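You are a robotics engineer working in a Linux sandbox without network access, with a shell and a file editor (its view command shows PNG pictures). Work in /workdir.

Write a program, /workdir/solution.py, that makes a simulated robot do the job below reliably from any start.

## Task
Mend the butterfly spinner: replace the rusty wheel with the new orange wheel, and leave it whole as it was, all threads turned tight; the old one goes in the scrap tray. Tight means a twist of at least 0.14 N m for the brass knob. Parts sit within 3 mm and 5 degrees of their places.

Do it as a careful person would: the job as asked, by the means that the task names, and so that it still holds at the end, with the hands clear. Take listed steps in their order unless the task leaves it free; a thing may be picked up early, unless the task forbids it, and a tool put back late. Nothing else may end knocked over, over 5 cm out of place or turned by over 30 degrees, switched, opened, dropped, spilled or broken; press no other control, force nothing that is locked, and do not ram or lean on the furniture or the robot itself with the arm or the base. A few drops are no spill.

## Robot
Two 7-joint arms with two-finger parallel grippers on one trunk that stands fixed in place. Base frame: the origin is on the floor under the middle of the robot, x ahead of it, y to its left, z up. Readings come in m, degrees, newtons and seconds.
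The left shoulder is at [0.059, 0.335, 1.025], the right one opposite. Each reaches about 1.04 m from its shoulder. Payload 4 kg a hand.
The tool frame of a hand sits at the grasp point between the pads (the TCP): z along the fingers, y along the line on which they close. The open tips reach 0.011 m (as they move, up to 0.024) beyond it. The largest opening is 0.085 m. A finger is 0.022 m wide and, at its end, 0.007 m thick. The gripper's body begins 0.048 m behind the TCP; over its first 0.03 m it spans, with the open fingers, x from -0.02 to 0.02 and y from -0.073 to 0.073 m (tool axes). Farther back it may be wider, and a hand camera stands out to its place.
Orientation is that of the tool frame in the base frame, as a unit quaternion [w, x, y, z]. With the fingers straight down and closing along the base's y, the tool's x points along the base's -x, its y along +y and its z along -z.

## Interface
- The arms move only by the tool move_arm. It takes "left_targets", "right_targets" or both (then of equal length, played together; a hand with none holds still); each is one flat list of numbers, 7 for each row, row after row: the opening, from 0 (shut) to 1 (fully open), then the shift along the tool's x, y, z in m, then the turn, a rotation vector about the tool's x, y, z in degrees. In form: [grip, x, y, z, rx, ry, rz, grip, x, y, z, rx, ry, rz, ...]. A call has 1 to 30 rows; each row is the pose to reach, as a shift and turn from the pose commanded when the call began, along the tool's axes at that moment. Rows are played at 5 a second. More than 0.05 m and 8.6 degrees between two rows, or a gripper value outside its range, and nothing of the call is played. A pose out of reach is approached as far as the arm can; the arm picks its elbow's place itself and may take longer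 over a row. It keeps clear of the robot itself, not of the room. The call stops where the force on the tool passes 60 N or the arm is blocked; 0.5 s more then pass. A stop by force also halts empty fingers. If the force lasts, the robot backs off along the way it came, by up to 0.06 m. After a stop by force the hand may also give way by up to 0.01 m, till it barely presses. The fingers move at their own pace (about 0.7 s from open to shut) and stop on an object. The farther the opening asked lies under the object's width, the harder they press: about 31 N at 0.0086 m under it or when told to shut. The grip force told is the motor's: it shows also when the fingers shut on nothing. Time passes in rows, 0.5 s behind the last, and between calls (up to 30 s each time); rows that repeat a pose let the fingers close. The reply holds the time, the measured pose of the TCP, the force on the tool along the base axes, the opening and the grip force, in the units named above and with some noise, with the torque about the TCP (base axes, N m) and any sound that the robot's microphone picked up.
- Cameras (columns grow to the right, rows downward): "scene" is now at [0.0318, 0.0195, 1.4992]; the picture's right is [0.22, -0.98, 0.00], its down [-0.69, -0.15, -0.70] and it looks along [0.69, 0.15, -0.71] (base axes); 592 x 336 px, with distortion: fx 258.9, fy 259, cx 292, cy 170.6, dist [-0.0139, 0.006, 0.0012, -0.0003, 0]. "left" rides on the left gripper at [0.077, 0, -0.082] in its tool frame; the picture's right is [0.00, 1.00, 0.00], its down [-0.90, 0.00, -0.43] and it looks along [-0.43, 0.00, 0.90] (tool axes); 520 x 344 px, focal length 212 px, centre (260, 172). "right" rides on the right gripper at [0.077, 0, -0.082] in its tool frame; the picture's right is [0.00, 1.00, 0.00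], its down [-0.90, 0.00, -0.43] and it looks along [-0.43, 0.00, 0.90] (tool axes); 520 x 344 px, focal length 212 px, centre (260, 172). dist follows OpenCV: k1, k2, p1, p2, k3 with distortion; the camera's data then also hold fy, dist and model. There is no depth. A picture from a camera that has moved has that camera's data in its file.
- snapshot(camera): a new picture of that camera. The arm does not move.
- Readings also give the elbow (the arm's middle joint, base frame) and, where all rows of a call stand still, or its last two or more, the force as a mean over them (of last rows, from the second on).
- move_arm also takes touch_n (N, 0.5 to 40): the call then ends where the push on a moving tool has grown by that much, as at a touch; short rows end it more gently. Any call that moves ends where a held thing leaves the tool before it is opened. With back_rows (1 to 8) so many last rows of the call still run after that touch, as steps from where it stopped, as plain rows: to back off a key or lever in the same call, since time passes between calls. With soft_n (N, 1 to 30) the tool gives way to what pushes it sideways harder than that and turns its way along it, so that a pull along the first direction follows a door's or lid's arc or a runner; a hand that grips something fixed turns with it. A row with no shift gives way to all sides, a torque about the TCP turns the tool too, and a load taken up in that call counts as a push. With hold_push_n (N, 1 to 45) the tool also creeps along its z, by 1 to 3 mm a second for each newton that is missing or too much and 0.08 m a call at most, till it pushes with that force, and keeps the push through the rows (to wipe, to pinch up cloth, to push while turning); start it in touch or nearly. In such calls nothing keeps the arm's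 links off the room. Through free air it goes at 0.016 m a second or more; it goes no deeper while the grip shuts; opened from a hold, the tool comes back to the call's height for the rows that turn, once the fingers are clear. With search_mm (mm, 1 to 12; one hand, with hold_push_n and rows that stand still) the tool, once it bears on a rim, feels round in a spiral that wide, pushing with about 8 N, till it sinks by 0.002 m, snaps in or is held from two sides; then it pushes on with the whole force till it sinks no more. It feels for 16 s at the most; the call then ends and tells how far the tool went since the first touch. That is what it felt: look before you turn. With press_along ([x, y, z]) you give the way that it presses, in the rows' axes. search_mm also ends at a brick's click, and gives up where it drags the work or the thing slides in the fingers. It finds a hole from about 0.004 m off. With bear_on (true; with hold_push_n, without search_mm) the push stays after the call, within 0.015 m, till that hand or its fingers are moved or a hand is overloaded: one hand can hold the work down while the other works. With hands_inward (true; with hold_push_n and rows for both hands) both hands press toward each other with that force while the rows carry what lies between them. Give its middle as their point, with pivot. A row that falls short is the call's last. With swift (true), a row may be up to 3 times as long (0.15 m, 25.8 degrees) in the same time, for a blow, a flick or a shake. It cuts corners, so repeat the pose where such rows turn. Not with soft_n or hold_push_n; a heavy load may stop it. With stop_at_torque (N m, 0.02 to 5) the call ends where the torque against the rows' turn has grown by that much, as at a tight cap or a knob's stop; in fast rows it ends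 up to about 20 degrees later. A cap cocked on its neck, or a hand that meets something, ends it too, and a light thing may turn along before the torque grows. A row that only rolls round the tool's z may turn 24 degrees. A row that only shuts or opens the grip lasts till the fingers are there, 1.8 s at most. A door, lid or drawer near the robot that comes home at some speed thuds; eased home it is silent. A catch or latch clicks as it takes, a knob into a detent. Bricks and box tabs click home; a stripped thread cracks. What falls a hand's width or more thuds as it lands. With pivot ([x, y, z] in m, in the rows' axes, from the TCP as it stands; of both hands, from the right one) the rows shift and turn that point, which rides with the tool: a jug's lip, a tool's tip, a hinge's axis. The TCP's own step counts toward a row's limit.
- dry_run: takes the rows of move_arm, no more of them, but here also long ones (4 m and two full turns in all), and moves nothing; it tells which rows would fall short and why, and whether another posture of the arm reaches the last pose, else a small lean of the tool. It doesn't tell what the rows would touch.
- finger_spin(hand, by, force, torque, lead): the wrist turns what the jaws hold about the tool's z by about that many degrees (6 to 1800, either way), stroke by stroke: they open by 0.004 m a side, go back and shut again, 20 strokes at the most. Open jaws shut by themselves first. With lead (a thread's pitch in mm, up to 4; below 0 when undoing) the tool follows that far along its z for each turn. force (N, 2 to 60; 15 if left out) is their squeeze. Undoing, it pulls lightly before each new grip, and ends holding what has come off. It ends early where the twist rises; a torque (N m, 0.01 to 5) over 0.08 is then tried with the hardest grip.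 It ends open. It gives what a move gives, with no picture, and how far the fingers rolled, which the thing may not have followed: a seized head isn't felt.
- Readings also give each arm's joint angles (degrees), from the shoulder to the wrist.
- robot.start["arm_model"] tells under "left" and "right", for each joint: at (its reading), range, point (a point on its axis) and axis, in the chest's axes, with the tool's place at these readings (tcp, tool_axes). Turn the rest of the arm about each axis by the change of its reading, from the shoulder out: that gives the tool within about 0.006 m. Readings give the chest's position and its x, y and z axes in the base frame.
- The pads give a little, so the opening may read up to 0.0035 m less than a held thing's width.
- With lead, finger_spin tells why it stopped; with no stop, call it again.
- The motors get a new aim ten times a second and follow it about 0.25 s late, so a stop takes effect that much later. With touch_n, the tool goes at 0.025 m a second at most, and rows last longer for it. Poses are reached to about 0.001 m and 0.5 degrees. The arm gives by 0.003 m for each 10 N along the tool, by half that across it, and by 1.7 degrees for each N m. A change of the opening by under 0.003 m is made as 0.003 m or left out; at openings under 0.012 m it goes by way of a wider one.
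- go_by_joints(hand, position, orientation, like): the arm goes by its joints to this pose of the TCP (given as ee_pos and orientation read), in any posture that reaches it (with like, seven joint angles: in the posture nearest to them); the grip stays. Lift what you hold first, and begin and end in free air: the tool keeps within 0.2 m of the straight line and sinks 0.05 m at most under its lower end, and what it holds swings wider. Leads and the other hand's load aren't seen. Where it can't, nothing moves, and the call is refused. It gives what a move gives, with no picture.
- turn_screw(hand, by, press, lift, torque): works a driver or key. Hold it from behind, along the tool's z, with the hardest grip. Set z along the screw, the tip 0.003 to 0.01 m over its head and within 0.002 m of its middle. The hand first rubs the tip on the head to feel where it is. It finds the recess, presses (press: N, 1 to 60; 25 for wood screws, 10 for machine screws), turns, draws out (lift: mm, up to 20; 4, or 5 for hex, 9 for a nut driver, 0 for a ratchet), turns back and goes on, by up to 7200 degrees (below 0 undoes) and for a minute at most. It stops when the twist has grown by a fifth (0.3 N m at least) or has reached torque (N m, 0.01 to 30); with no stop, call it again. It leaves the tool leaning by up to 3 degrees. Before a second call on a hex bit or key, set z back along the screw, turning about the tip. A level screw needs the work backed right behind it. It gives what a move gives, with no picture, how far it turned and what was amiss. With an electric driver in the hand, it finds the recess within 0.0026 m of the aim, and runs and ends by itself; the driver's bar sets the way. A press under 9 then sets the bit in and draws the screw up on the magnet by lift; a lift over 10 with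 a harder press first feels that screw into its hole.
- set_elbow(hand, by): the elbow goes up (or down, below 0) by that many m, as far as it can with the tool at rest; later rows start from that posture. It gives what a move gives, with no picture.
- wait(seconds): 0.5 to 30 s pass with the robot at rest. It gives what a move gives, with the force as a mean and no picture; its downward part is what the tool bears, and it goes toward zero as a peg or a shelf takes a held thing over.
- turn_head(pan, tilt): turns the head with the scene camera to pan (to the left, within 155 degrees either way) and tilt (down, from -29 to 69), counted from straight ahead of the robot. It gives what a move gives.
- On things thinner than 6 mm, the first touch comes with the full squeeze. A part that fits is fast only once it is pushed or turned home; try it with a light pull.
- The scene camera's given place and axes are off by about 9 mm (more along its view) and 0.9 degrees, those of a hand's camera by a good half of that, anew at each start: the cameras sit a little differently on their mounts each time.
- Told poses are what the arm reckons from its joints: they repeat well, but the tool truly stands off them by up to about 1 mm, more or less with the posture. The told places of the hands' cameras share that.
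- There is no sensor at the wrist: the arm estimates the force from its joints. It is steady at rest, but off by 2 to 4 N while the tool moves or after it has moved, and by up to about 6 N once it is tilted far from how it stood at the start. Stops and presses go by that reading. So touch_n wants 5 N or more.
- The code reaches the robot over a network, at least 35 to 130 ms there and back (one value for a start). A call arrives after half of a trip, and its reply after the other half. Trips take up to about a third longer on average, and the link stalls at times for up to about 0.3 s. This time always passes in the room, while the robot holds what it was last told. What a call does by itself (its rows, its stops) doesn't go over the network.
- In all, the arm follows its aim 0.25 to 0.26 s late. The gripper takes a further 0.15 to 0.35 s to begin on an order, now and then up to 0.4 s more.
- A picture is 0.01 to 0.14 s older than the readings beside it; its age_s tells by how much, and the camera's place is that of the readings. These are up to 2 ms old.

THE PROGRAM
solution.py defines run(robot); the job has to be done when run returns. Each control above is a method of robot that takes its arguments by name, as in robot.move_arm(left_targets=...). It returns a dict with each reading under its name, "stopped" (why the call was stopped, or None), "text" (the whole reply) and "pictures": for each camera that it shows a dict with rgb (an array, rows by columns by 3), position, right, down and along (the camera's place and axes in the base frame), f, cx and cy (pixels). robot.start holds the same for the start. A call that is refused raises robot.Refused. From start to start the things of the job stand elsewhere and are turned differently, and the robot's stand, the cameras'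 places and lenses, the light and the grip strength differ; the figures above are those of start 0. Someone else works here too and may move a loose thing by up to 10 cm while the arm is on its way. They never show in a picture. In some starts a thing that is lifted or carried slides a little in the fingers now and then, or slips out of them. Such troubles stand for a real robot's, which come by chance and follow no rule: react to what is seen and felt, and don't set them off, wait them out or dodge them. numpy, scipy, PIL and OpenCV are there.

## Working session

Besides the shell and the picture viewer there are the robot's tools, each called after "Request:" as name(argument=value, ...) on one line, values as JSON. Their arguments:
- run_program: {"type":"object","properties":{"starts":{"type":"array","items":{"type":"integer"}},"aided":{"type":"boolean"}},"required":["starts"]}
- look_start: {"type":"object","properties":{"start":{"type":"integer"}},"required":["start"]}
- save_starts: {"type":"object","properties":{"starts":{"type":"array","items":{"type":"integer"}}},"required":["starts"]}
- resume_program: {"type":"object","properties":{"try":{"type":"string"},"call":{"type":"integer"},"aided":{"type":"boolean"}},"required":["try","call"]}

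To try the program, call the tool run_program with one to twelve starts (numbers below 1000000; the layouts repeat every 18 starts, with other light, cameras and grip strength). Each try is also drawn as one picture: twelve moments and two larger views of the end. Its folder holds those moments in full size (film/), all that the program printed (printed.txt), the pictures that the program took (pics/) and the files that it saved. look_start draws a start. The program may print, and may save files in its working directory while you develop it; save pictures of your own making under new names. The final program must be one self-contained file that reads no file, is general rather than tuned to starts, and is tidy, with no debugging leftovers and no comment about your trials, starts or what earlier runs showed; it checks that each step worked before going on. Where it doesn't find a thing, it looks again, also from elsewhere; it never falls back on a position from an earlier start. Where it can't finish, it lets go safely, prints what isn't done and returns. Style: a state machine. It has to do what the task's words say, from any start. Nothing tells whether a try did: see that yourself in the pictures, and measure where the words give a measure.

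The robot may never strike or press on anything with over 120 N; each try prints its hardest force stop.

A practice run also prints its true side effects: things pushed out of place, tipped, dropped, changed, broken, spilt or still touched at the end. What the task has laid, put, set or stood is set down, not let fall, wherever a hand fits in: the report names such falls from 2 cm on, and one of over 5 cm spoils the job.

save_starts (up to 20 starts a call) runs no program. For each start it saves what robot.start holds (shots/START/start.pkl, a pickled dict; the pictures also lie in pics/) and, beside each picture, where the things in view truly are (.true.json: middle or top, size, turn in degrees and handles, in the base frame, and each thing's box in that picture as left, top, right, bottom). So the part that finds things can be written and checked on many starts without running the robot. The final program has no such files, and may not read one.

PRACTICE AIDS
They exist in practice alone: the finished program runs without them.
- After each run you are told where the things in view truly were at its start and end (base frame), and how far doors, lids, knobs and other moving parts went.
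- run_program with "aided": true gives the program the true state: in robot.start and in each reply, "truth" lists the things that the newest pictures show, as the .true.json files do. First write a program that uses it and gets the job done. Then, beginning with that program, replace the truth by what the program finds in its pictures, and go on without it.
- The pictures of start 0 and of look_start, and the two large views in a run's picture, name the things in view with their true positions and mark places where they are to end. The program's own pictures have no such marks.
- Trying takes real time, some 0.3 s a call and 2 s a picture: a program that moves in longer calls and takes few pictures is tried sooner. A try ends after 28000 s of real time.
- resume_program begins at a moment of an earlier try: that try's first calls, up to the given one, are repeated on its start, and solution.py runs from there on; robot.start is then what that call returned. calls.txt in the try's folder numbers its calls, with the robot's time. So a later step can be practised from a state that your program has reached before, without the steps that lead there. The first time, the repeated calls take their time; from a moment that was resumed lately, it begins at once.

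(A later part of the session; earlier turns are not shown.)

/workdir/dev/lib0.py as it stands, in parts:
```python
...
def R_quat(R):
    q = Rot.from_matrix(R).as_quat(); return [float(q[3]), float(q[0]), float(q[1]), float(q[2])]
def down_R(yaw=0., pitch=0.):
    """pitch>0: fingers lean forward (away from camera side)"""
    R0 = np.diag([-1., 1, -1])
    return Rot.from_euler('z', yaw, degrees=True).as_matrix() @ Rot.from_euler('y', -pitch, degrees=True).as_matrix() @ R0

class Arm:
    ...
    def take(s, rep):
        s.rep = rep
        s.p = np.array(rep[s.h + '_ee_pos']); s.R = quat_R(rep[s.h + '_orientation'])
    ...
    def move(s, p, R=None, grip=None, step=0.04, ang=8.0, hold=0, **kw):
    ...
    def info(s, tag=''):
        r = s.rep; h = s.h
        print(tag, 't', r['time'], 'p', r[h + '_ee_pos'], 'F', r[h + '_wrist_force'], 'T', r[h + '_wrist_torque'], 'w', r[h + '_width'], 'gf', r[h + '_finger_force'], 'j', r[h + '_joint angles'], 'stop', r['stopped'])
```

Request:
run_program(starts=[0], aided=true)

```text
start 0: the program ran to its end; ended at 25 s after 22 calls; force stops 0; side effects: none; picture: runs/002_start0/film.png
truly, at the start (base frame, m): cast iron spinner foot middle [0.715, 0.194, 0.812], turned -73.0 degrees; new orange wheel middle [0.693, 0.443, 0.756], turned 109.0 degrees; green bead middle [0.715, 0.194, 0.826], turned -73.0 degrees; blue wheel middle [0.729, 0.19, 0.85], turned -13.0 degrees; red bead middle [0.715, 0.194, 0.867], turned -73.0 degrees; brass knob middle [0.715, 0.194, 0.892], turned -73.0 degrees; rusty wheel middle [0.718, 0.178, 0.807], turned -73.0 degrees; spinner scrap top [0.748, -0.08, 0.744], turned -90.0 degrees
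truly, at the end (base frame, m): cast iron spinner foot middle [0.715, 0.194, 0.812], turned -73.0 degrees; new orange wheel middle [0.693, 0.443, 0.756], turned 109.0 degrees; green bead middle [0.715, 0.194, 0.826], turned -73.0 degrees; blue wheel middle [0.729, 0.19, 0.85], turned -13.0 degrees; red bead middle [0.715, 0.194, 0.867], turned -73.0 degrees; brass knob middle [0.715, 0.194, 0.892], turned -73.0 degrees; rusty wheel middle [0.718, 0.178, 0.807], turned -73.0 degrees; spinner scrap top [0.748, -0.08, 0.744], turned -90.0 degrees; leaflet middle [0.981, 0.303, 0.873], turned -96.0 degrees

left_elbow: [0.3059, 0.3369, 1.3659]
right_ee_pos: [0.4458, -0.1124, 1.1343]
right_orientation: [0.0, 0.0, 1.0, 0.0]
right_wrist_force: [0.5, 0.1, 0.9]
right_wrist_torque: [-0.12, 0.07, 0.1]
right_width: 0.0852
right_finger_force: 0.0
right_joint angles: [14.7, 19.5, -22.7, 68.2, 7.4, 93.7, 144.3]
right_elbow: [0.195, -0.3009, 1.4219]
left joints allow a turn about the tool's z of: [30.0, -360.0]
chest position: [0.0001, 0.0001, 1.0248]
chest axes: [[1.0, 0.0, 0.0], [0.0, 1.0, 0.0], [0.0, 0.0, 1.0]]
head pan, tilt: [12.5, 45.4]
card ['stopped', 'text', 'taken', 'truth', 'pictures'] []
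card2 t 3.9 p [0.8652, 0.2239, 1.0014] F [0.0, -1.2, -1.7] T [-0.14, -0.04, 0.01] w 0.0852 gf 0.1 j [-0.3, 49.6, -24.8, 55.4, 38.4, 41.7, 149.5] stop None
card2 ['stopped', 'text', 'taken', 'truth', 'pictures'] []
above t 5.8 p [0.715, 0.1937, 0.9997] F [-1.0, 2.9, -0.9] T [-0.19, 0.08, -0.23] w 0.0852 gf 0.0 j [7.5, 60.1, -29.5, 19.2, 26.3, 102.3, 163.2] stop None
above ['stopped', 'text', 'taken', 'truth', 'pictures'] []
above2 t 6.8 p [0.7144, 0.1941, 0.9291] F [-0.8, 2.1, -0.4] T [-0.29, 0.02, -0.31] w 0.0852 gf 0.1 j [4.4, 60.5, -29.8, 33.0, 25.5, 90.6, 159.5] stop None
above2 ['stopped', 'text', 'taken', 'truth', 'pictures'] []
above2 t 8.1 p [0.7146, 0.1943, 0.939] F [-0.6, 3.2, -1.1] T [-0.3, 0.0, -0.22] w 0.0852 gf 0.1 j [10.5, 71.6, -27.8, 3.5, 26.1, 111.2, 167.5] stop None
above3 ['stopped', 'text', 'taken', 'truth', 'pictures'] []
side t 13.4 p [0.5955, 0.1944, 0.8501] F [1.4, -0.4, -3.2] T [-0.16, -0.16, -0.01] w 0.0852 gf 0.2 j [10.0, 37.5, -18.2, 125.5, 133.8, 36.4, 30.1] stop None
side ['stopped', 'text', 'taken', 'truth', 'pictures'] []
w t 18.6 p [0.6931, 0.4424, 0.9693] F [-0.5, 0.7, -2.2] T [-0.14, 0.12, -0.33] w 0.0852 gf 0.0 j [-23.1, 57.6, -47.7, 38.6, 38.2, 93.8, 175.5] stop None
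w ['stopped', 'text', 'taken', 'truth', 'pictures'] []
w t 20.0 p [0.6933, 0.4438, 0.8102] F [-0.5, 0.6, -1.4] T [-0.03, 0.08, -0.23] w 0.0852 gf 0.1 j [-26.3, 64.8, -44.1, 55.4, 41.3, 72.8, 169.3] stop None
w2 ['stopped', 'text', 'taken', 'truth', 'pictures'] []
w t 21.8 p [0.633, 0.4434, 0.8105] F [-1.3, -1.1, -2.7] T [0.12, -0.36, -0.13] w 0.0852 gf 0.0 j [-41.6, 48.2, -40.8, 107.8, 88.5, 19.6, 117.1] stop None
w3 ['stopped', 'text', 'taken', 'truth', 'pictures'] []
w t 24.6 p [0.6817, 0.4437, 0.8419] F [-1.4, 2.4, 0.4] T [-0.21, -0.12, -0.25] w 0.0852 gf 0.1 j [-18.6, 78.1, -70.8, 24.2, 66.5, 107.6, 175.6] stop None
w4 ['stopped', 'text', 'taken', 'truth', 'pictures'] []
```

```bash
cd /workdir; ls -R runs | head -80; cat runs/002_start0/printed.txt | head -60; cat runs/002_start0/calls.txt; python3 -c "
import pickle,cv2,numpy as np
v=pickle.load(open('runs/002_start0/views.pkl','rb'))
for t,p,_,_,_ in v:
    cv2.imwrite(f'tmp/v_{t}.png',cv2.resize(p['rgb'][:,:,::-1],None,fx=3,fy=3,interpolation=cv2.INTER_CUBIC)[::-1,::-1])
"
```

```text
runs:
002_start0

runs/002_start0:
calls.txt
film
film.png
pics
printed.txt
solution.py
views.pkl

runs/002_start0/film:
00_0s.png
01_0s.png
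02_6s.png
03_6s.png
04_13s.png
05_13s.png
06_19s.png
07_19s.png
08_25s.png
09_25s.png
10_25s.png
11_25s.png

runs/002_start0/pics:
000_left.json
000_left.png
000_right.json
000_right.png
000_scene.json
000_scene.png
002_left.json
002_left.png
004_left.json
004_left.png
007_left.json
007_left.png
009_left.json
009_left.png
011_left.json
011_left.png
015_left.json
015_left.png
019_left.json
019_left.png
021_left.json
021_left.png
023_left.json
023_left.png
026_left.json
026_left.png
[{'name': 'cast iron spinner foot', 'centre': [0.715, 0.194, 0.812], 'size': [0.14, 0.14, 0.144], 'yaw': -73.0, 'tilt': 0, 'foot_top_z': [0.74, 0.884]}, {'name': 'new orange wheel', 'centre': [0.693, 0.443, 0.756], 'size': [0.154, 0.168, 0.033], 'yaw': 109.0, 'tilt': 0, 'foot_top_z': [0.74, 0.773]}, {'name': 'green bead', 'centre': [0.715, 0.194, 0.826], 'size': [0.03, 0.029, 0.02], 'yaw': -73.0, 'tilt': 0, 'foot_top_z': [0.816, 0.836]}, {'name': 'blue wheel', 'centre': [0.729, 0.19, 0.85], 'size': [0.128, 0.143, 0.028], 'yaw': -13.0, 'tilt': 0, 'foot_top_z': [0.836, 0.864]}, {'name': 'red bead', 'centre': [0.715, 0.194, 0.867], 'size': [0.022, 0.021, 0.014], 'yaw': -73.0, 'tilt': 0, 'foot_top_z': [0.86, 0.874]}, {'name': 'brass knob', 'centre': [0.715, 0.194, 0.892], 'size': [0.028, 0.028, 0.034], 'yaw': -73.0, 'tilt': 0, 'foot_top_z': [0.875, 0.909]}, {'name': 'rusty wheel', 'centre': [0.718, 0.178, 0.807], 'size': [0.148, 0.165, 0.03], 'yaw': -73.0, 'tilt': 0, 'foot_top_z': [0.792, 0.822]}, {'name': 'spinner scrap', 'top': [0.748, -0.08, 0.744], 'size': [0.224, 0.224], 'yaw': -90.0}]
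card t 2.4 p [0.7352, 0.1942, 1.0496] F [0.4, 0.3, -1.6] T [-0.25, 0.03, -0.28] w 0.0852 gf 0.0 j [-0.1, 36.2, -28.5, 66.7, 32.1, 55.0, 147.5] stop None
time: 2.4
left_ee_pos: [0.7352, 0.1942, 1.0496]
left_orientation: [0.256, -0.003, 0.967, 0.0]
left_wrist_force: [0.4, 0.3, -1.6]
left_wrist_torque: [-0.25, 0.03, -0.28]
left_width: 0.0852
left_finger_force: 0.0
left_joint angles: [-0.1, 36.2, -28.5, 66.7, 32.1, 55.0, 147.5]
left_elbow: [0.3059, 0.3369, 1.3659]
right_ee_pos: [0.4458, -0.1124, 1.1343]
right_orientation: [0.0, 0.0, 1.0, 0.0]
right_wrist_force: [0.5, 0.1, 0.9]
right_wrist_torque: [-0.12, 0.07, 0.1]
right_width: 0.0852
right_finger_force: 0.0
right_joint angles: [14.7, 19.5, -22.7, 68.2, 7.4, 93.7, 144.3]
right_elbow: [0.195, -0.3009, 1.4219]
left joints allow a turn about the tool's z of: [30.0, -360.0]
chest position: [0.0001, 0.0001, 1.0248]
chest axes: [[1.0, 0.0, 0.0], [0.0, 1.0, 0.0], [0.0, 0.0, 1.0]]
head pan, tilt: [12.5, 45.4]
card ['stopped', 'text', 'taken', 'truth', 'pictures'] []
card2 t 3.9 p [0.8652, 0.2239, 1.0014] F [0.0, -1.2, -1.7] T [-0.14, -0.04, 0.01] w 0.0852 gf 0.1 j [-0.3, 49.6, -24.8, 55.4, 38.4, 41.7, 149.5] stop None
card2 ['stopped', 'text', 'taken', 'truth', 'pictures'] []
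above t 5.8 p [0.715, 0.1937, 0.9997] F [-1.0, 2.9, -0.9] T [-0.19, 0.08, -0.23] w 0.0852 gf 0.0 j [7.5, 60.1, -29.5, 19.2, 26.3, 102.3, 163.2] stop None
above ['stopped', 'text', 'taken', 'truth', 'pictures'] []
above2 t 6.8 p [0.7144, 0.1941, 0.9291] F [-0.8, 2.1, -0.4] T [-0.29, 0.02, -0.31] w 0.0852 gf 0.1 j [4.4, 60.5, -29.8, 33.0, 25.5, 90.6, 159.5] stop None
above2 ['stopped', 'text', 'taken', 'truth', 'pictures'] []
above2 t 8.1 p [0.7146, 0.1943, 0.939] F [-0.6, 3.2, -1.1] T [-0.3, 0.0, -0.22] w 0.0852 gf 0.1 j [10.5, 71.6, -27.8, 3.5, 26.1, 111.2, 167.5] stop None
above3 ['stopped', 'text', 'taken', 'truth', 'pictures'] []
side t 13.4 p [0.5955, 0.1944, 0.8501] F [1.4, -0.4, -3.2] T [-0.16, -0.16, -0.01] w 0.0852 gf 0.2 j [10.0, 37.5, -18.2, 125.5, 133.8, 36.4, 30.1] stop None
side ['stopped', 'text', 'taken', 'truth', 'pictures'] []
w t 18.6 p [0.6931, 0.4424, 0.9693] F [-0.5, 0.7, -2.2] T [-0.14, 0.12, -0.33] w 0.0852 gf 0.0 j [-23.1, 57.6, -47.7, 38.6, 38.2, 93.8, 175.5] stop None
w ['stopped', 'text', 'taken', 'truth', 'pictures'] []
w t 20.0 p [0.6933, 0.4438, 0.8102] F [-0.5, 0.6, -1.4] T [-0.03, 0.08, -0.23] w 0.0852 gf 0.1 j [-26.3, 64.8, -44.1, 55.4, 41.3, 72.8, 169.3] stop None
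w2 ['stopped', 'text', 'taken', 'truth', 'pictures'] []
w t 21.8 p [0.633, 0.4434, 0.8105] F [-1.3, -1.1, -2.7] T [0.12, -0.36, -0.13] w 0.0852 gf 0.0 j [-41.6, 48.2, -40.8, 107.8, 88.5, 19.6, 117.1] stop None
w3 ['stopped', 'text', 'taken', 'truth', 'pictures'] []
w t 24.6 p [0.6817, 0.4437, 0.8419] F [-1.4, 2.4, 0.4] T [-0.21, -0.12, -0.25] w 0.0852 gf 0.1 j [-18.6, 78.1, -70.8, 24.2, 66.5, 107.6, 175.6] stop None
w4 ['stopped', 'text', 'taken', 'truth', 'pictures'] []
1 2.4 s move_arm
2 2.4 s snapshot
3 3.9 s move_arm
4 4.0 s snapshot
5 5.8 s move_arm
6 5.9 s snapshot
7 6.8 s move_arm
8 6.9 s snapshot
9 8.1 s move_arm
10 8.1 s snapshot
11 10.6 s move_arm
12 13.4 s move_arm
13 13.4 s snapshot
14 16.4 s move_arm
15 18.6 s move_arm
16 18.6 s snapshot
17 20.0 s move_arm
18 20.0 s snapshot
19 21.8 s move_arm
20 21.9 s snapshot
21 24.6 s move_arm
22 24.7 s snapshot
```

View /workdir/tmp/v_card2.png

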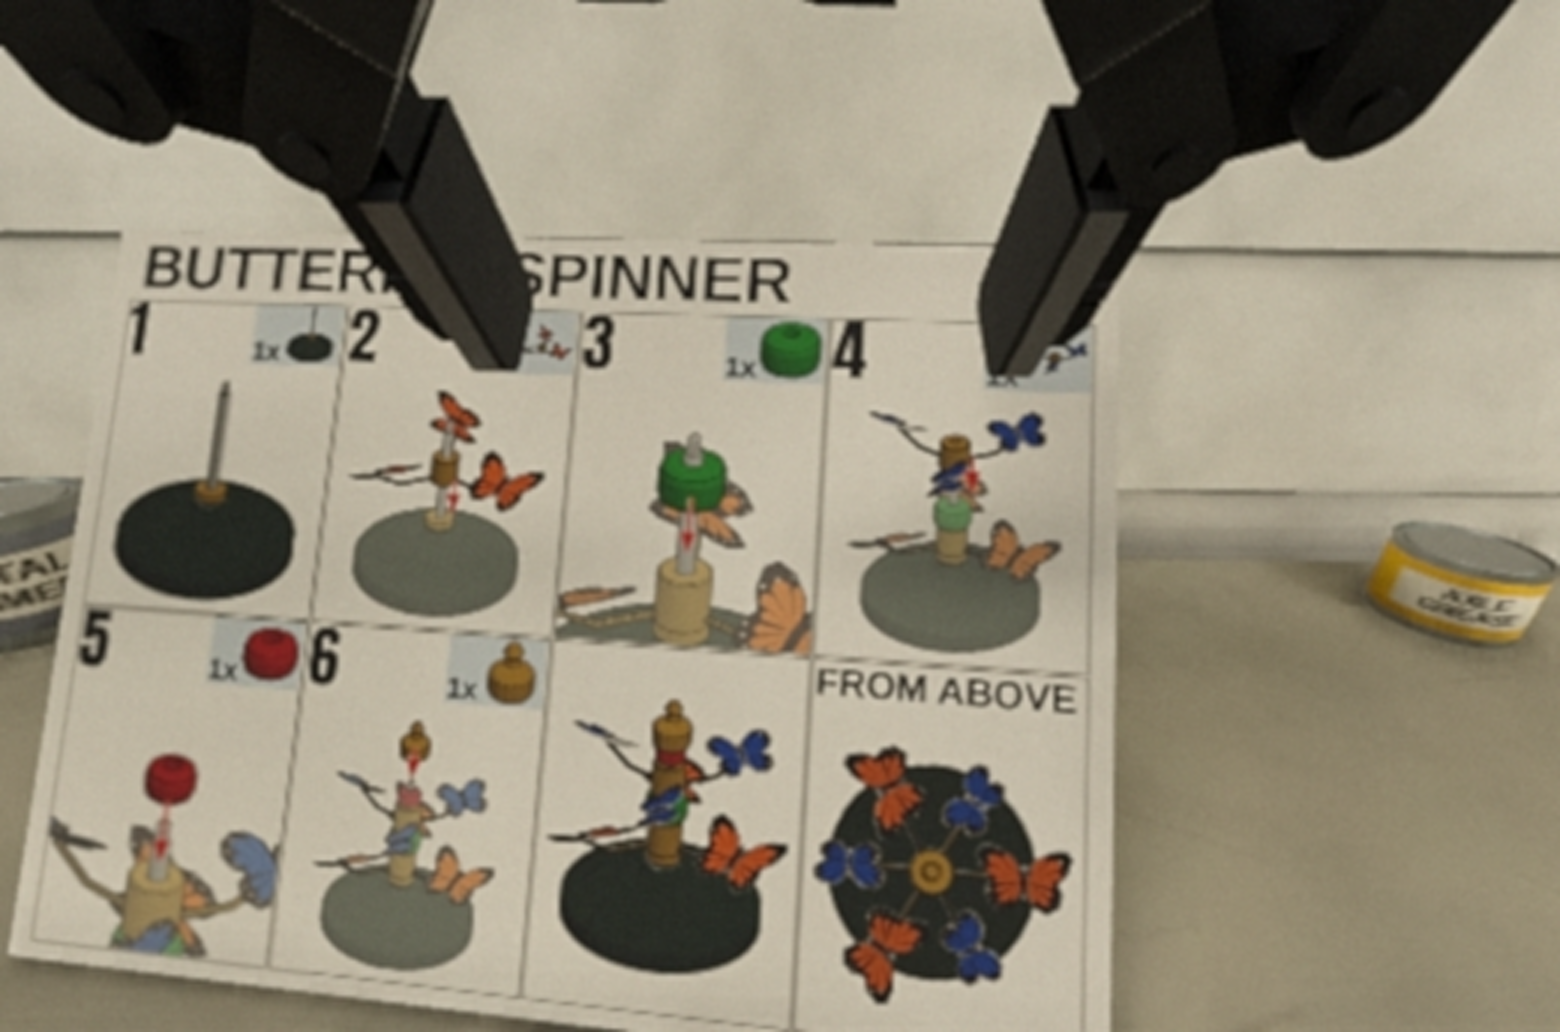

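View /workdir/tmp/v_side.png

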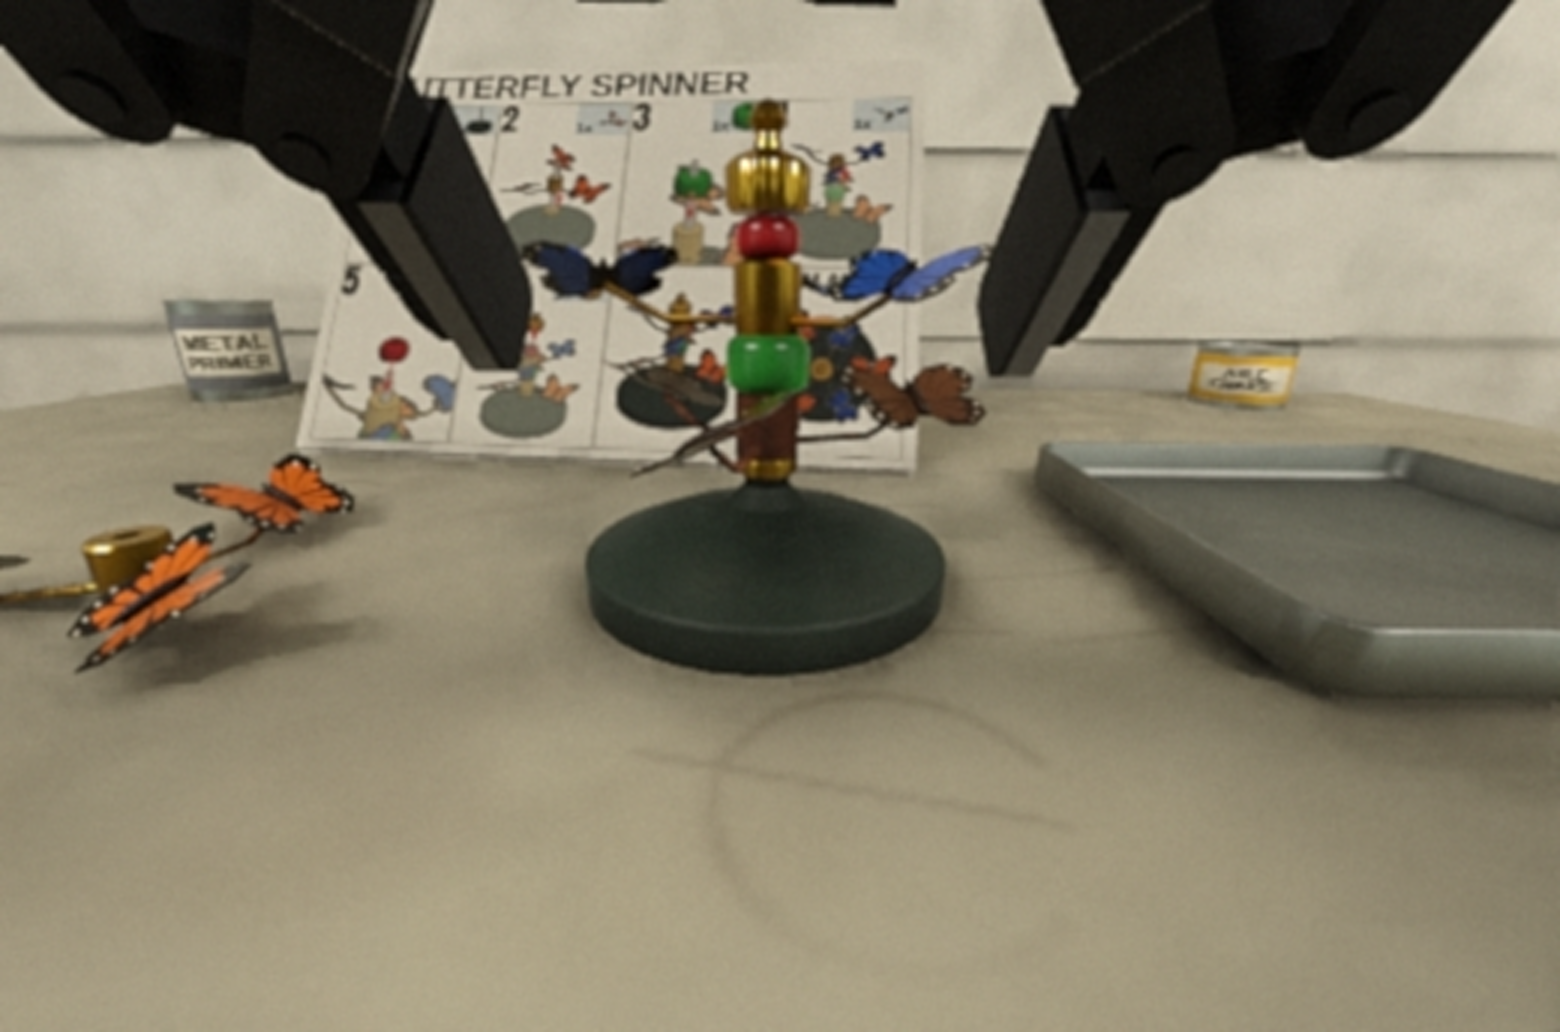

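View /workdir/tmp/v_above2.png

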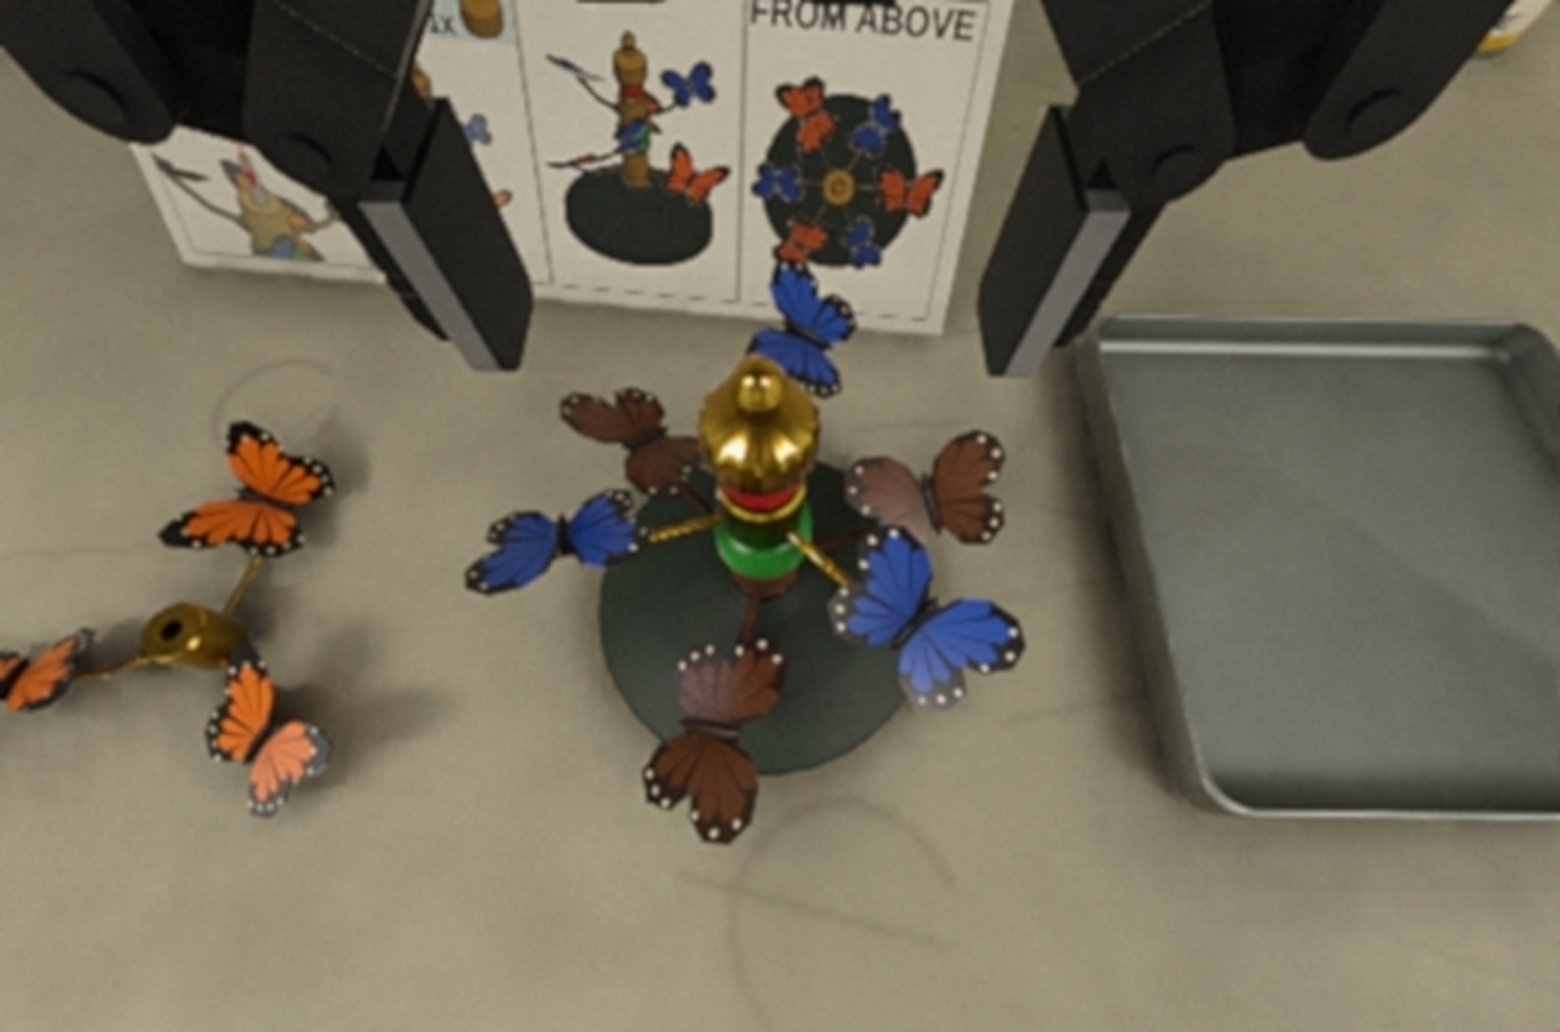

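View /workdir/tmp/v_w2.png

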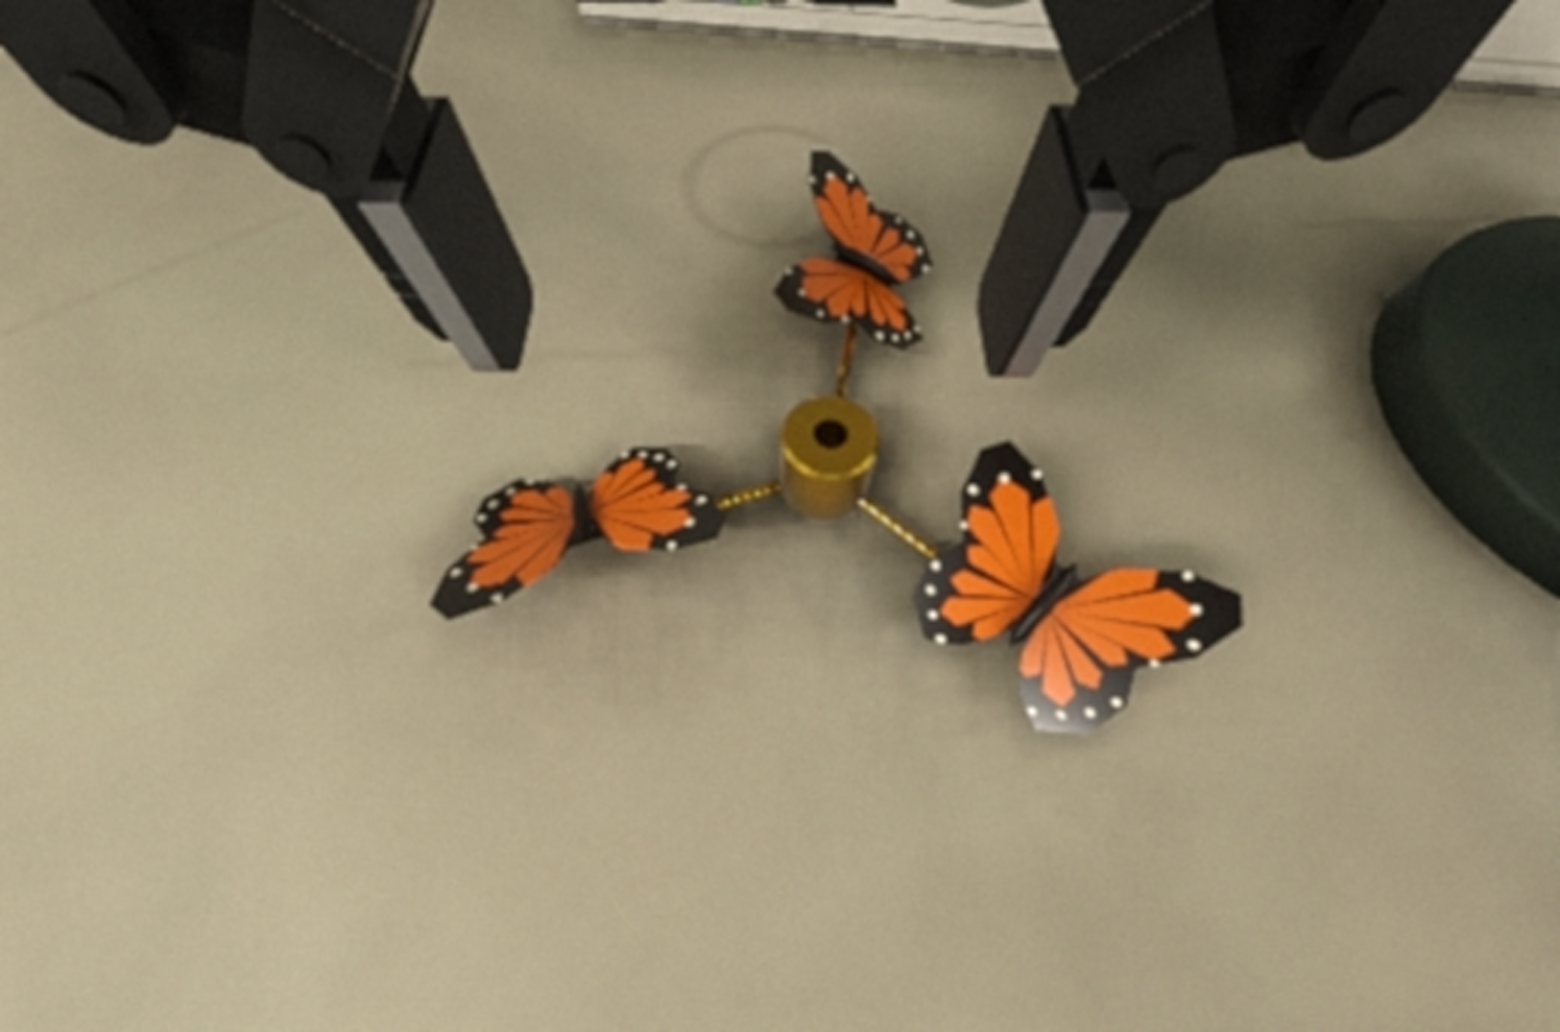

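View /workdir/runs/002_start0/film.png

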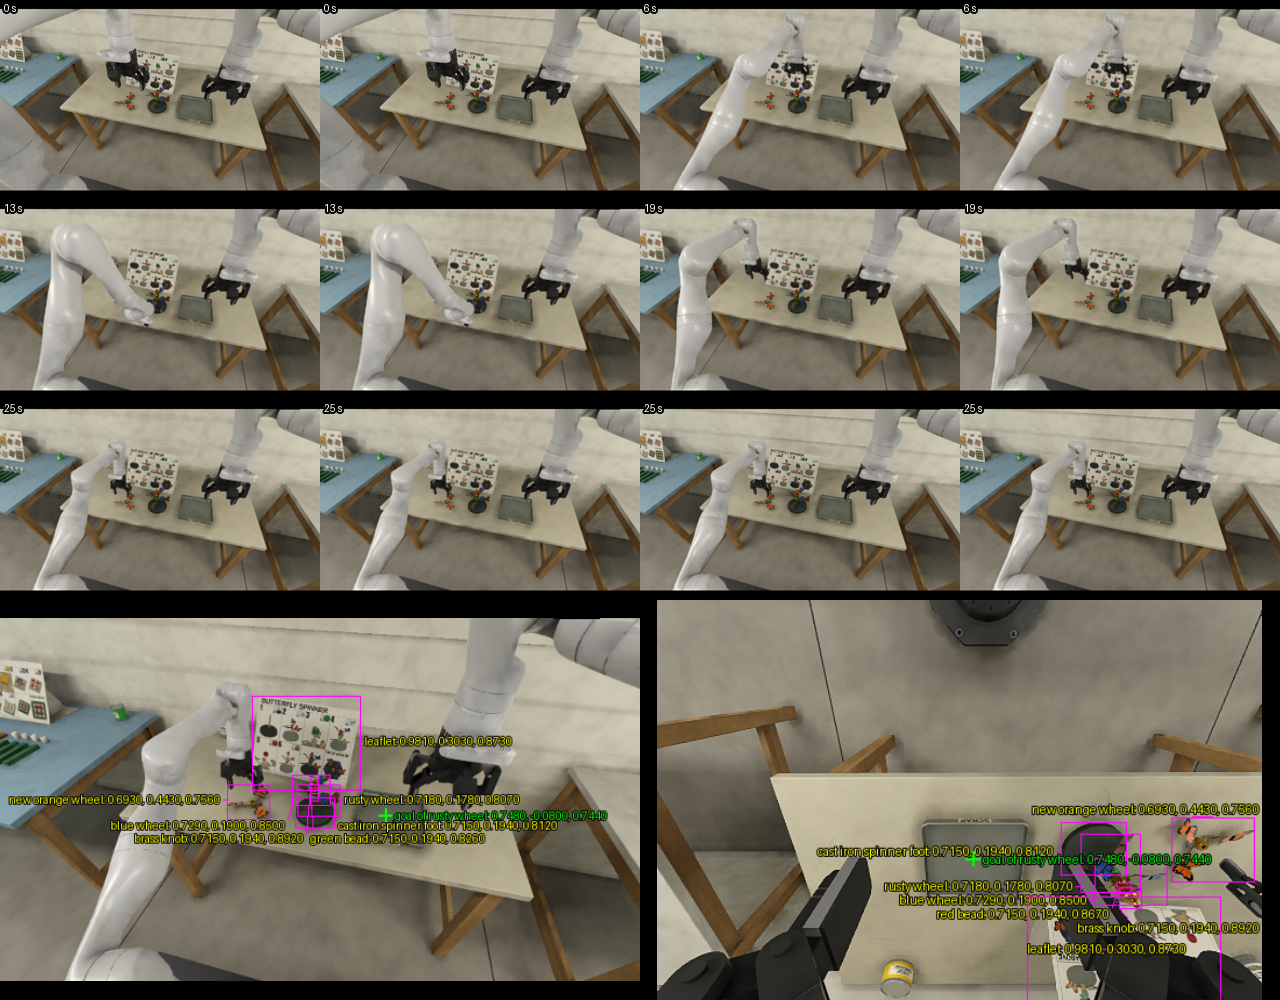

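View /workdir/tmp/v_w3.png

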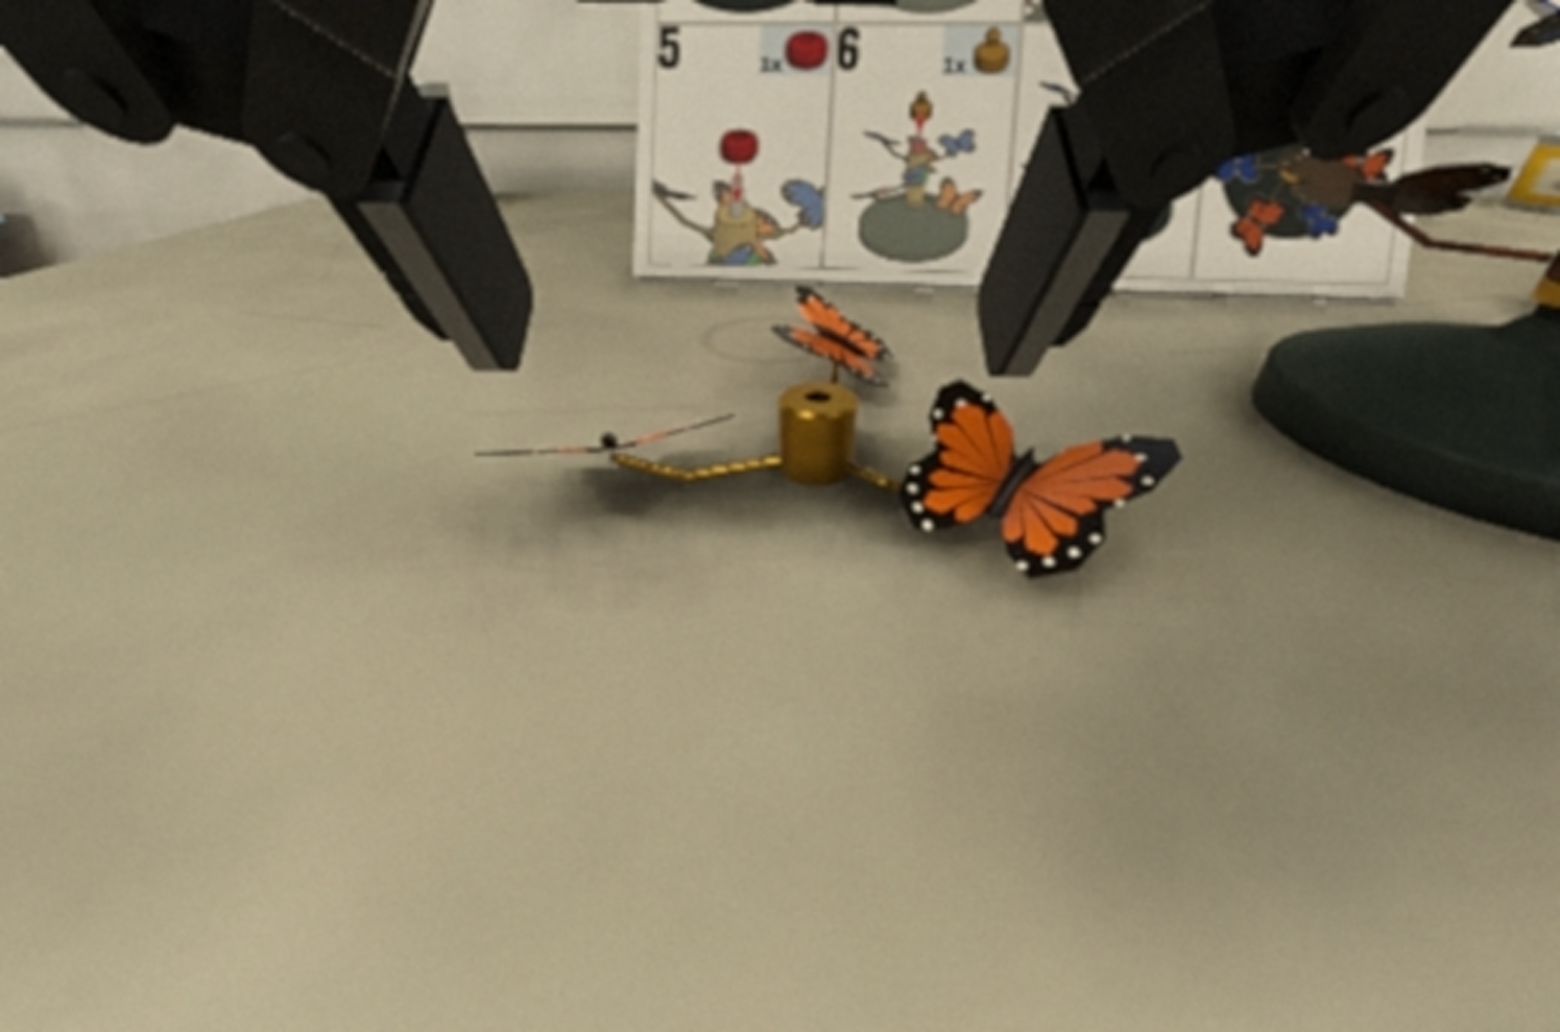

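Request:
save_starts(starts=[18,19,20,21,22,23,24,25,26,27,28,29,30,31,32,33,34,35,1000,5000])

```text
shots/18: start.pkl, pics/000_scene.true.json, pics/000_right.true.json, pics/000_left.true.json
shots/19: start.pkl, pics/000_scene.true.json, pics/000_right.true.json, pics/000_left.true.json
shots/20: start.pkl, pics/000_scene.true.json, pics/000_right.true.json, pics/000_left.true.json
shots/21: start.pkl, pics/000_scene.true.json, pics/000_right.true.json, pics/000_left.true.json
shots/22: start.pkl, pics/000_scene.true.json, pics/000_right.true.json, pics/000_left.true.json
shots/23: start.pkl, pics/000_scene.true.json, pics/000_right.true.json, pics/000_left.true.json
shots/24: start.pkl, pics/000_scene.true.json, pics/000_right.true.json, pics/000_left.true.json
shots/25: start.pkl, pics/000_scene.true.json, pics/000_right.true.json, pics/000_left.true.json
shots/26: start.pkl, pics/000_scene.true.json, pics/000_right.true.json, pics/000_left.true.json
shots/27: start.pkl, pics/000_scene.true.json, pics/000_right.true.json, pics/000_left.true.json
shots/28: start.pkl, pics/000_scene.true.json, pics/000_right.true.json, pics/000_left.true.json
shots/29: start.pkl, pics/000_scene.true.json, pics/000_right.true.json, pics/000_left.true.json
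shots/30: start.pkl, pics/000_scene.true.json, pics/000_right.true.json, pics/000_left.true.json
shots/31: start.pkl, pics/000_scene.true.json, pics/000_right.true.json, pics/000_left.true.json
shots/32: start.pkl, pics/000_scene.true.json, pics/000_right.true.json, pics/000_left.true.json
shots/33: start.pkl, pics/000_scene.true.json, pics/000_right.true.json, pics/000_left.true.json
shots/34: start.pkl, pics/000_scene.true.json, pics/000_right.true.json, pics/000_left.true.json
shots/35: start.pkl, pics/000_scene.true.json, pics/000_right.true.json, pics/000_left.true.json
shots/1000: start.pkl, pics/000_scene.true.json, pics/000_right.true.json, pics/000_left.true.json
shots/5000: start.pkl, pics/000_scene.true.json, pics/000_right.true.json, pics/000_left.true.json
```

```bash
cd /workdir; cat > dev/kin.py <<'EOF'
import numpy as np, pickle, json
from scipy.spatial.transform import Rotation as Rot
from scipy.optimize import least_squares
def load(i):
    s=pickle.load(open(f'/workdir/shots/{i}/start.pkl','rb'))
    seen={}
    for c in ['scene','left','right']:
        for t in json.load(open(f'/workdir/shots/{i}/pics/000_{c}.true.json'))['things']:
            seen[t['name']]=t
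    return s,seen
class Kin:
    def __init__(s,start,hand):
        m=start['arm_model'][hand]
        s.at=np.array(m['at']); s.range=np.array(m['range']); s.pt=np.array(m['point']); s.ax=np.array(m['axis']); s.ax/=np.linalg.norm(s.ax,axis=1)[:,None]
        s.tcp=np.array(m['tcp']); s.R=np.array(m['tool_axes']).T; s.chest=np.array(start['chest position'])
    def fk(s,q):
        R=np.eye(3); t=np.zeros(3); P=[];A=[]
        Rs=Rot.from_rotvec(s.ax*np.radians(np.array(q)-s.at)[:,None]).as_matrix()
        for k in range(7):
            P.append(R@s.pt[k]+t+s.chest); A.append(R@s.ax[k])
            t=R@(s.pt[k]-Rs[k]@s.pt[k])+t; R=R@Rs[k]
        return R@s.tcp+t+s.chest, R@s.R, np.array(P), np.array(A)
    def ik(s,p,R,q0,w=1e-5):
        def f(q):
            a,b,_,_=s.fk(q)
            return np.r_[a-p,0.3*Rot.from_matrix(b@R.T).as_rotvec(),w*(q-q0)]
        r=least_squares(f,np.clip(q0,s.range[:,0]+1,s.range[:,1]-1),bounds=(s.range[:,0],s.range[:,1]))
        return r.x,np.linalg.norm(r.fun[:6])
EOF
python3 - <<'EOF'
import sys; sys.path.insert(0,'dev')
from kin import *
from lib0 import down_R
for i in [0,18,1,19,12,30,10,1000,14,5000]:
    s,T=load(i); print(i,T['cast iron spinner foot']['centre'],T['cast iron spinner foot']['yaw'],T['new orange wheel']['centre'],T['new orange wheel']['yaw'],s['left_ee_pos'],s['pictures']['scene']['f'], s['pictures']['scene']['position'])
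for i in range(18):
    s,T=load(i); c=np.array(T['cast iron spinner foot']['centre'])
    o=[]
    for h in ['left','right']:
        K=Kin(s,h)
        zmax=None
        for z in np.arange(0.89,1.05,0.01):
            q,e=K.ik(np.array([c[0],c[1],z]),down_R(180 if 1 else 0),np.r_[K.at[:6],-20],1e-7)
            if e<1e-4: zmax=z
            else: break
            if abs(z-0.90)<1e-6: q9=q
        o.append((h,zmax and round(float(zmax),2),np.round(q9).tolist() if zmax and zmax>0.895 else None))
    print(i,c[:2],o)
EOF
```

```text
0 [0.715, 0.194, 0.812] -73.0 [0.693, 0.443, 0.756] 109.0 [0.4033, 0.2198, 1.1718] 258.9 [0.0318 0.0195 1.4992]
18 [0.715, 0.194, 0.812] -73.0 [0.693, 0.443, 0.756] 109.0 [0.3952, 0.2359, 1.1388] 277.9 [0.0291 0.0252 1.4973]
1 [0.705, 0.117, 0.812] -95.0 [0.741, 0.471, 0.756] 85.0 [0.4183, 0.1918, 1.0875] 240.9 [0.0322 0.009  1.4972]
19 [0.705, 0.117, 0.812] -95.0 [0.741, 0.471, 0.756] 85.0 [0.4031, 0.2216, 1.1471] 211.9 [0.0315 0.0112 1.4965]
12 [0.714, 0.079, 0.812] -74.0 [0.606, 0.286, 0.756] 94.0 [0.428, 0.168, 1.1089] 265.7 [0.0323 0.0029 1.4965]
30 [0.714, 0.079, 0.812] -74.0 [0.606, 0.286, 0.756] 94.0 [0.4085, 0.2127, 1.167] 233.9 [ 0.0306 -0.0037  1.4941]
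10 [0.633, 0.065, 0.812] -123.0 [0.726, 0.296, 0.756] -10.0 [0.4752, 0.2625, 1.087] 219.9 [0.0308 0.0068 1.4947]
1000 [0.633, 0.065, 0.812] -123.0 [0.726, 0.296, 0.756] -10.0 [0.3405, 0.1597, 1.1791] 243.5 [0.0301 0.0055 1.4936]
14 [0.67, 0.21, 0.812] -48.0 [0.734, 0.563, 0.756] -56.0 [0.3955, 0.2347, 1.1775] 248.6 [0.025  0.0234 1.491 ]
5000 [0.67, 0.21, 0.812] -48.0 [0.734, 0.563, 0.756] -56.0 [0.4156, 0.3494, 1.1353] 247.2 [0.0308 0.0193 1.4975]
0 [0.715 0.194] [('left', 1.02, [7.0, 59.0, -18.0, 38.0, 15.0, 84.0, -18.0]), ('right', None, None)]
1 [0.705 0.117] [('left', 0.99, [14.0, 62.0, -18.0, 33.0, 16.0, 86.0, -24.0]), ('right', None, None)]
2 [0.655 0.022] [('left', 1.01, [19.0, 61.0, -31.0, 38.0, 27.0, 86.0, -37.0]), ('right', 0.96, [34.0, 64.0, 17.0, 27.0, -15.0, 90.0, -26.0])]
3 [0.671 0.069] [('left', 1.03, [17.0, 59.0, -20.0, 40.0, 17.0, 83.0, -30.0]), ('right', None, None)]
4 [ 0.665 -0.006] [('left', 0.96, [31.0, 64.0, 12.0, 27.0, -10.0, 90.0, -26.0]), ('right', 0.98, [30.0, 62.0, 10.0, 30.0, -9.0, 88.0, -25.0])]
5 [0.674 0.078] [('left', 1.03, [23.0, 57.0, 4.0, 41.0, -3.0, 82.0, -21.0]), ('right', None, None)]
6 [0.643 0.146] [('left', 1.05, [14.0, 48.0, -9.0, 60.0, 7.0, 72.0, -21.0]), ('right', None, None)]
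7 [0.602 0.015] [('left', 1.05, [28.0, 51.0, -5.0, 55.0, 4.0, 75.0, -32.0]), ('right', 1.05, [23.0, 56.0, -26.0, 49.0, 22.0, 79.0, -43.0])]
8 [0.603 0.138] [('left', 1.05, [23.0, 43.0, 7.0, 70.0, -5.0, 67.0, -16.0]), ('right', None, None)]
9 [0.604 0.149] [('left', 1.05, [13.0, 43.0, -11.0, 70.0, 8.0, 67.0, -24.0]), ('right', None, None)]
10 [0.633 0.065] [('left', 1.05, [10.0, 57.0, -42.0, 52.0, 35.0, 81.0, -42.0]), ('right', 0.95, [35.0, 65.0, 4.0, 24.0, -3.0, 91.0, -34.0])]
11 [0.678 0.149] [('left', 1.05, [21.0, 53.0, 12.0, 50.0, -10.0, 78.0, -11.0]), ('right', None, None)]
12 [0.714 0.079] [('left', 0.93, [18.0, 68.0, -23.0, 19.0, 21.0, 94.0, -25.0]), ('right', None, None)]
13 [0.675 0.139] [('left', 1.05, [1.0, 61.0, -50.0, 48.0, 43.0, 85.0, -36.0]), ('right', None, None)]
14 [0.67 0.21] [('left', 1.05, [-5.0, 55.0, -41.0, 56.0, 33.0, 79.0, -29.0]), ('right', None, None)]
15 [0.693 0.132] [('left', 1.03, [8.0, 60.0, -34.0, 41.0, 29.0, 85.0, -29.0]), ('right', None, None)]
16 [0.686 0.196] [('left', 1.05, [10.0, 53.0, -6.0, 50.0, 5.0, 77.0, -15.0]), ('right', None, None)]
17 [0.604 0.033] [('left', 1.05, [32.0, 49.0, 8.0, 58.0, -6.0, 74.0, -25.0]), ('right', 1.05, [25.0, 58.0, -27.0, 45.0, 23.0, 82.0, -44.0])]
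```

```bash
cd /workdir; cat >> dev/lib0.py <<'EOF'

def tool_R(heading=0., tilt=0.):
    t = np.radians(tilt)
    R0 = np.array([[np.cos(t), 0, np.sin(t)], [0, -1, 0], [np.sin(t), 0, -np.cos(t)]]).T
    return Rot.from_euler('z', heading, degrees=True).as_matrix() @ R0
OUT = []
def shot(robot, A, tag, cam='left', show=()):
    rep = robot.snapshot(camera=cam)
    T = {t['name']: t for t in rep.get('truth', [])}
    OUT.append(dict(tag=tag, pic=rep['pictures'][cam], p=A.p, R=A.R, truth=T, w=A.rep[A.h + '_width'], cam=cam))
    pickle.dump(OUT, open('views.pkl', 'wb'))
    for n in T:
        if any(k in n for k in show): print('    ', tag, n, T[n].get('centre'), T[n]['yaw'], T[n].get('tilt'), T[n].get('foot_top_z'))
    return T
def extra(rep):
    return [l for l in rep['text'].split('\n') if not any(l.startswith(k) for k in ('left_', 'right_', 'chest', 'head pan', 'time:'))]
EOF
cat dev/lib0.py > solution.py; cat >> solution.py <<'EOF'

def run(robot):
    T = {t['name']: t for t in robot.start['truth']}
    c = np.array(T['cast iron spinner foot']['centre'])
    L = Arm(robot, 'left'); Rr = Arm(robot, 'right')
    hd = np.degrees(np.arctan2(c[1] - 0.335, c[0] - 0.059))
    rep = robot.go_by_joints(hand='left', position=[c[0] - 0.05, c[1], 1.0], orientation=R_quat(tool_R(hd, 10)), like=[7, 45, -18, 60, 15, 70, -18]); L.take(rep); L.info('gbj'); print(extra(rep))
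    shot(robot, L, 'high')
    Rr.move([c[0] - 0.14, c[1] - 0.14, 1.0], down_R(45, 45)); Rr.info('r')
    Rr.move([c[0] - 0.09, c[1] - 0.09, 0.90], down_R(45, 60)); Rr.info('r')
    shot(robot, Rr, 'rside', 'right')
    L.move([c[0], c[1], 0.94], tool_R(hd, 40)); L.info('tilt'); shot(robot, L, 'tilt')
    L.move([c[0], c[1], 0.94], tool_R(hd, 0), grip=0.5); L.info('vert'); shot(robot, L, 'vert')
    L.move([c[0], c[1], 0.900], tool_R(hd, 0), step=0.01, hold=1); L.info('down'); shot(robot, L, 'down'); shot(robot, Rr, 'rdown', 'right')
    L.move(L.p, grip=0.0, hold=2); L.info('grip'); print(extra(L.rep)); shot(robot, L, 'grip', show=('knob', 'foot')); shot(robot, Rr, 'rgrip', 'right')
    for k in range(8):
        rep = robot.finger_spin(hand='left', by=-180, force=30, lead=-1.0, torque=0.5); L.take(rep); L.info('spin'); print(extra(rep), [k for k in rep if not k.startswith(('left_', 'right_'))])
        shot(robot, Rr, f'rspin{k}', 'right', show=('knob', 'foot', 'wheel'))
        if rep['left_finger_force'] > 5: break
    shot(robot, L, 'after')
EOF
```

```text
(no output)
```

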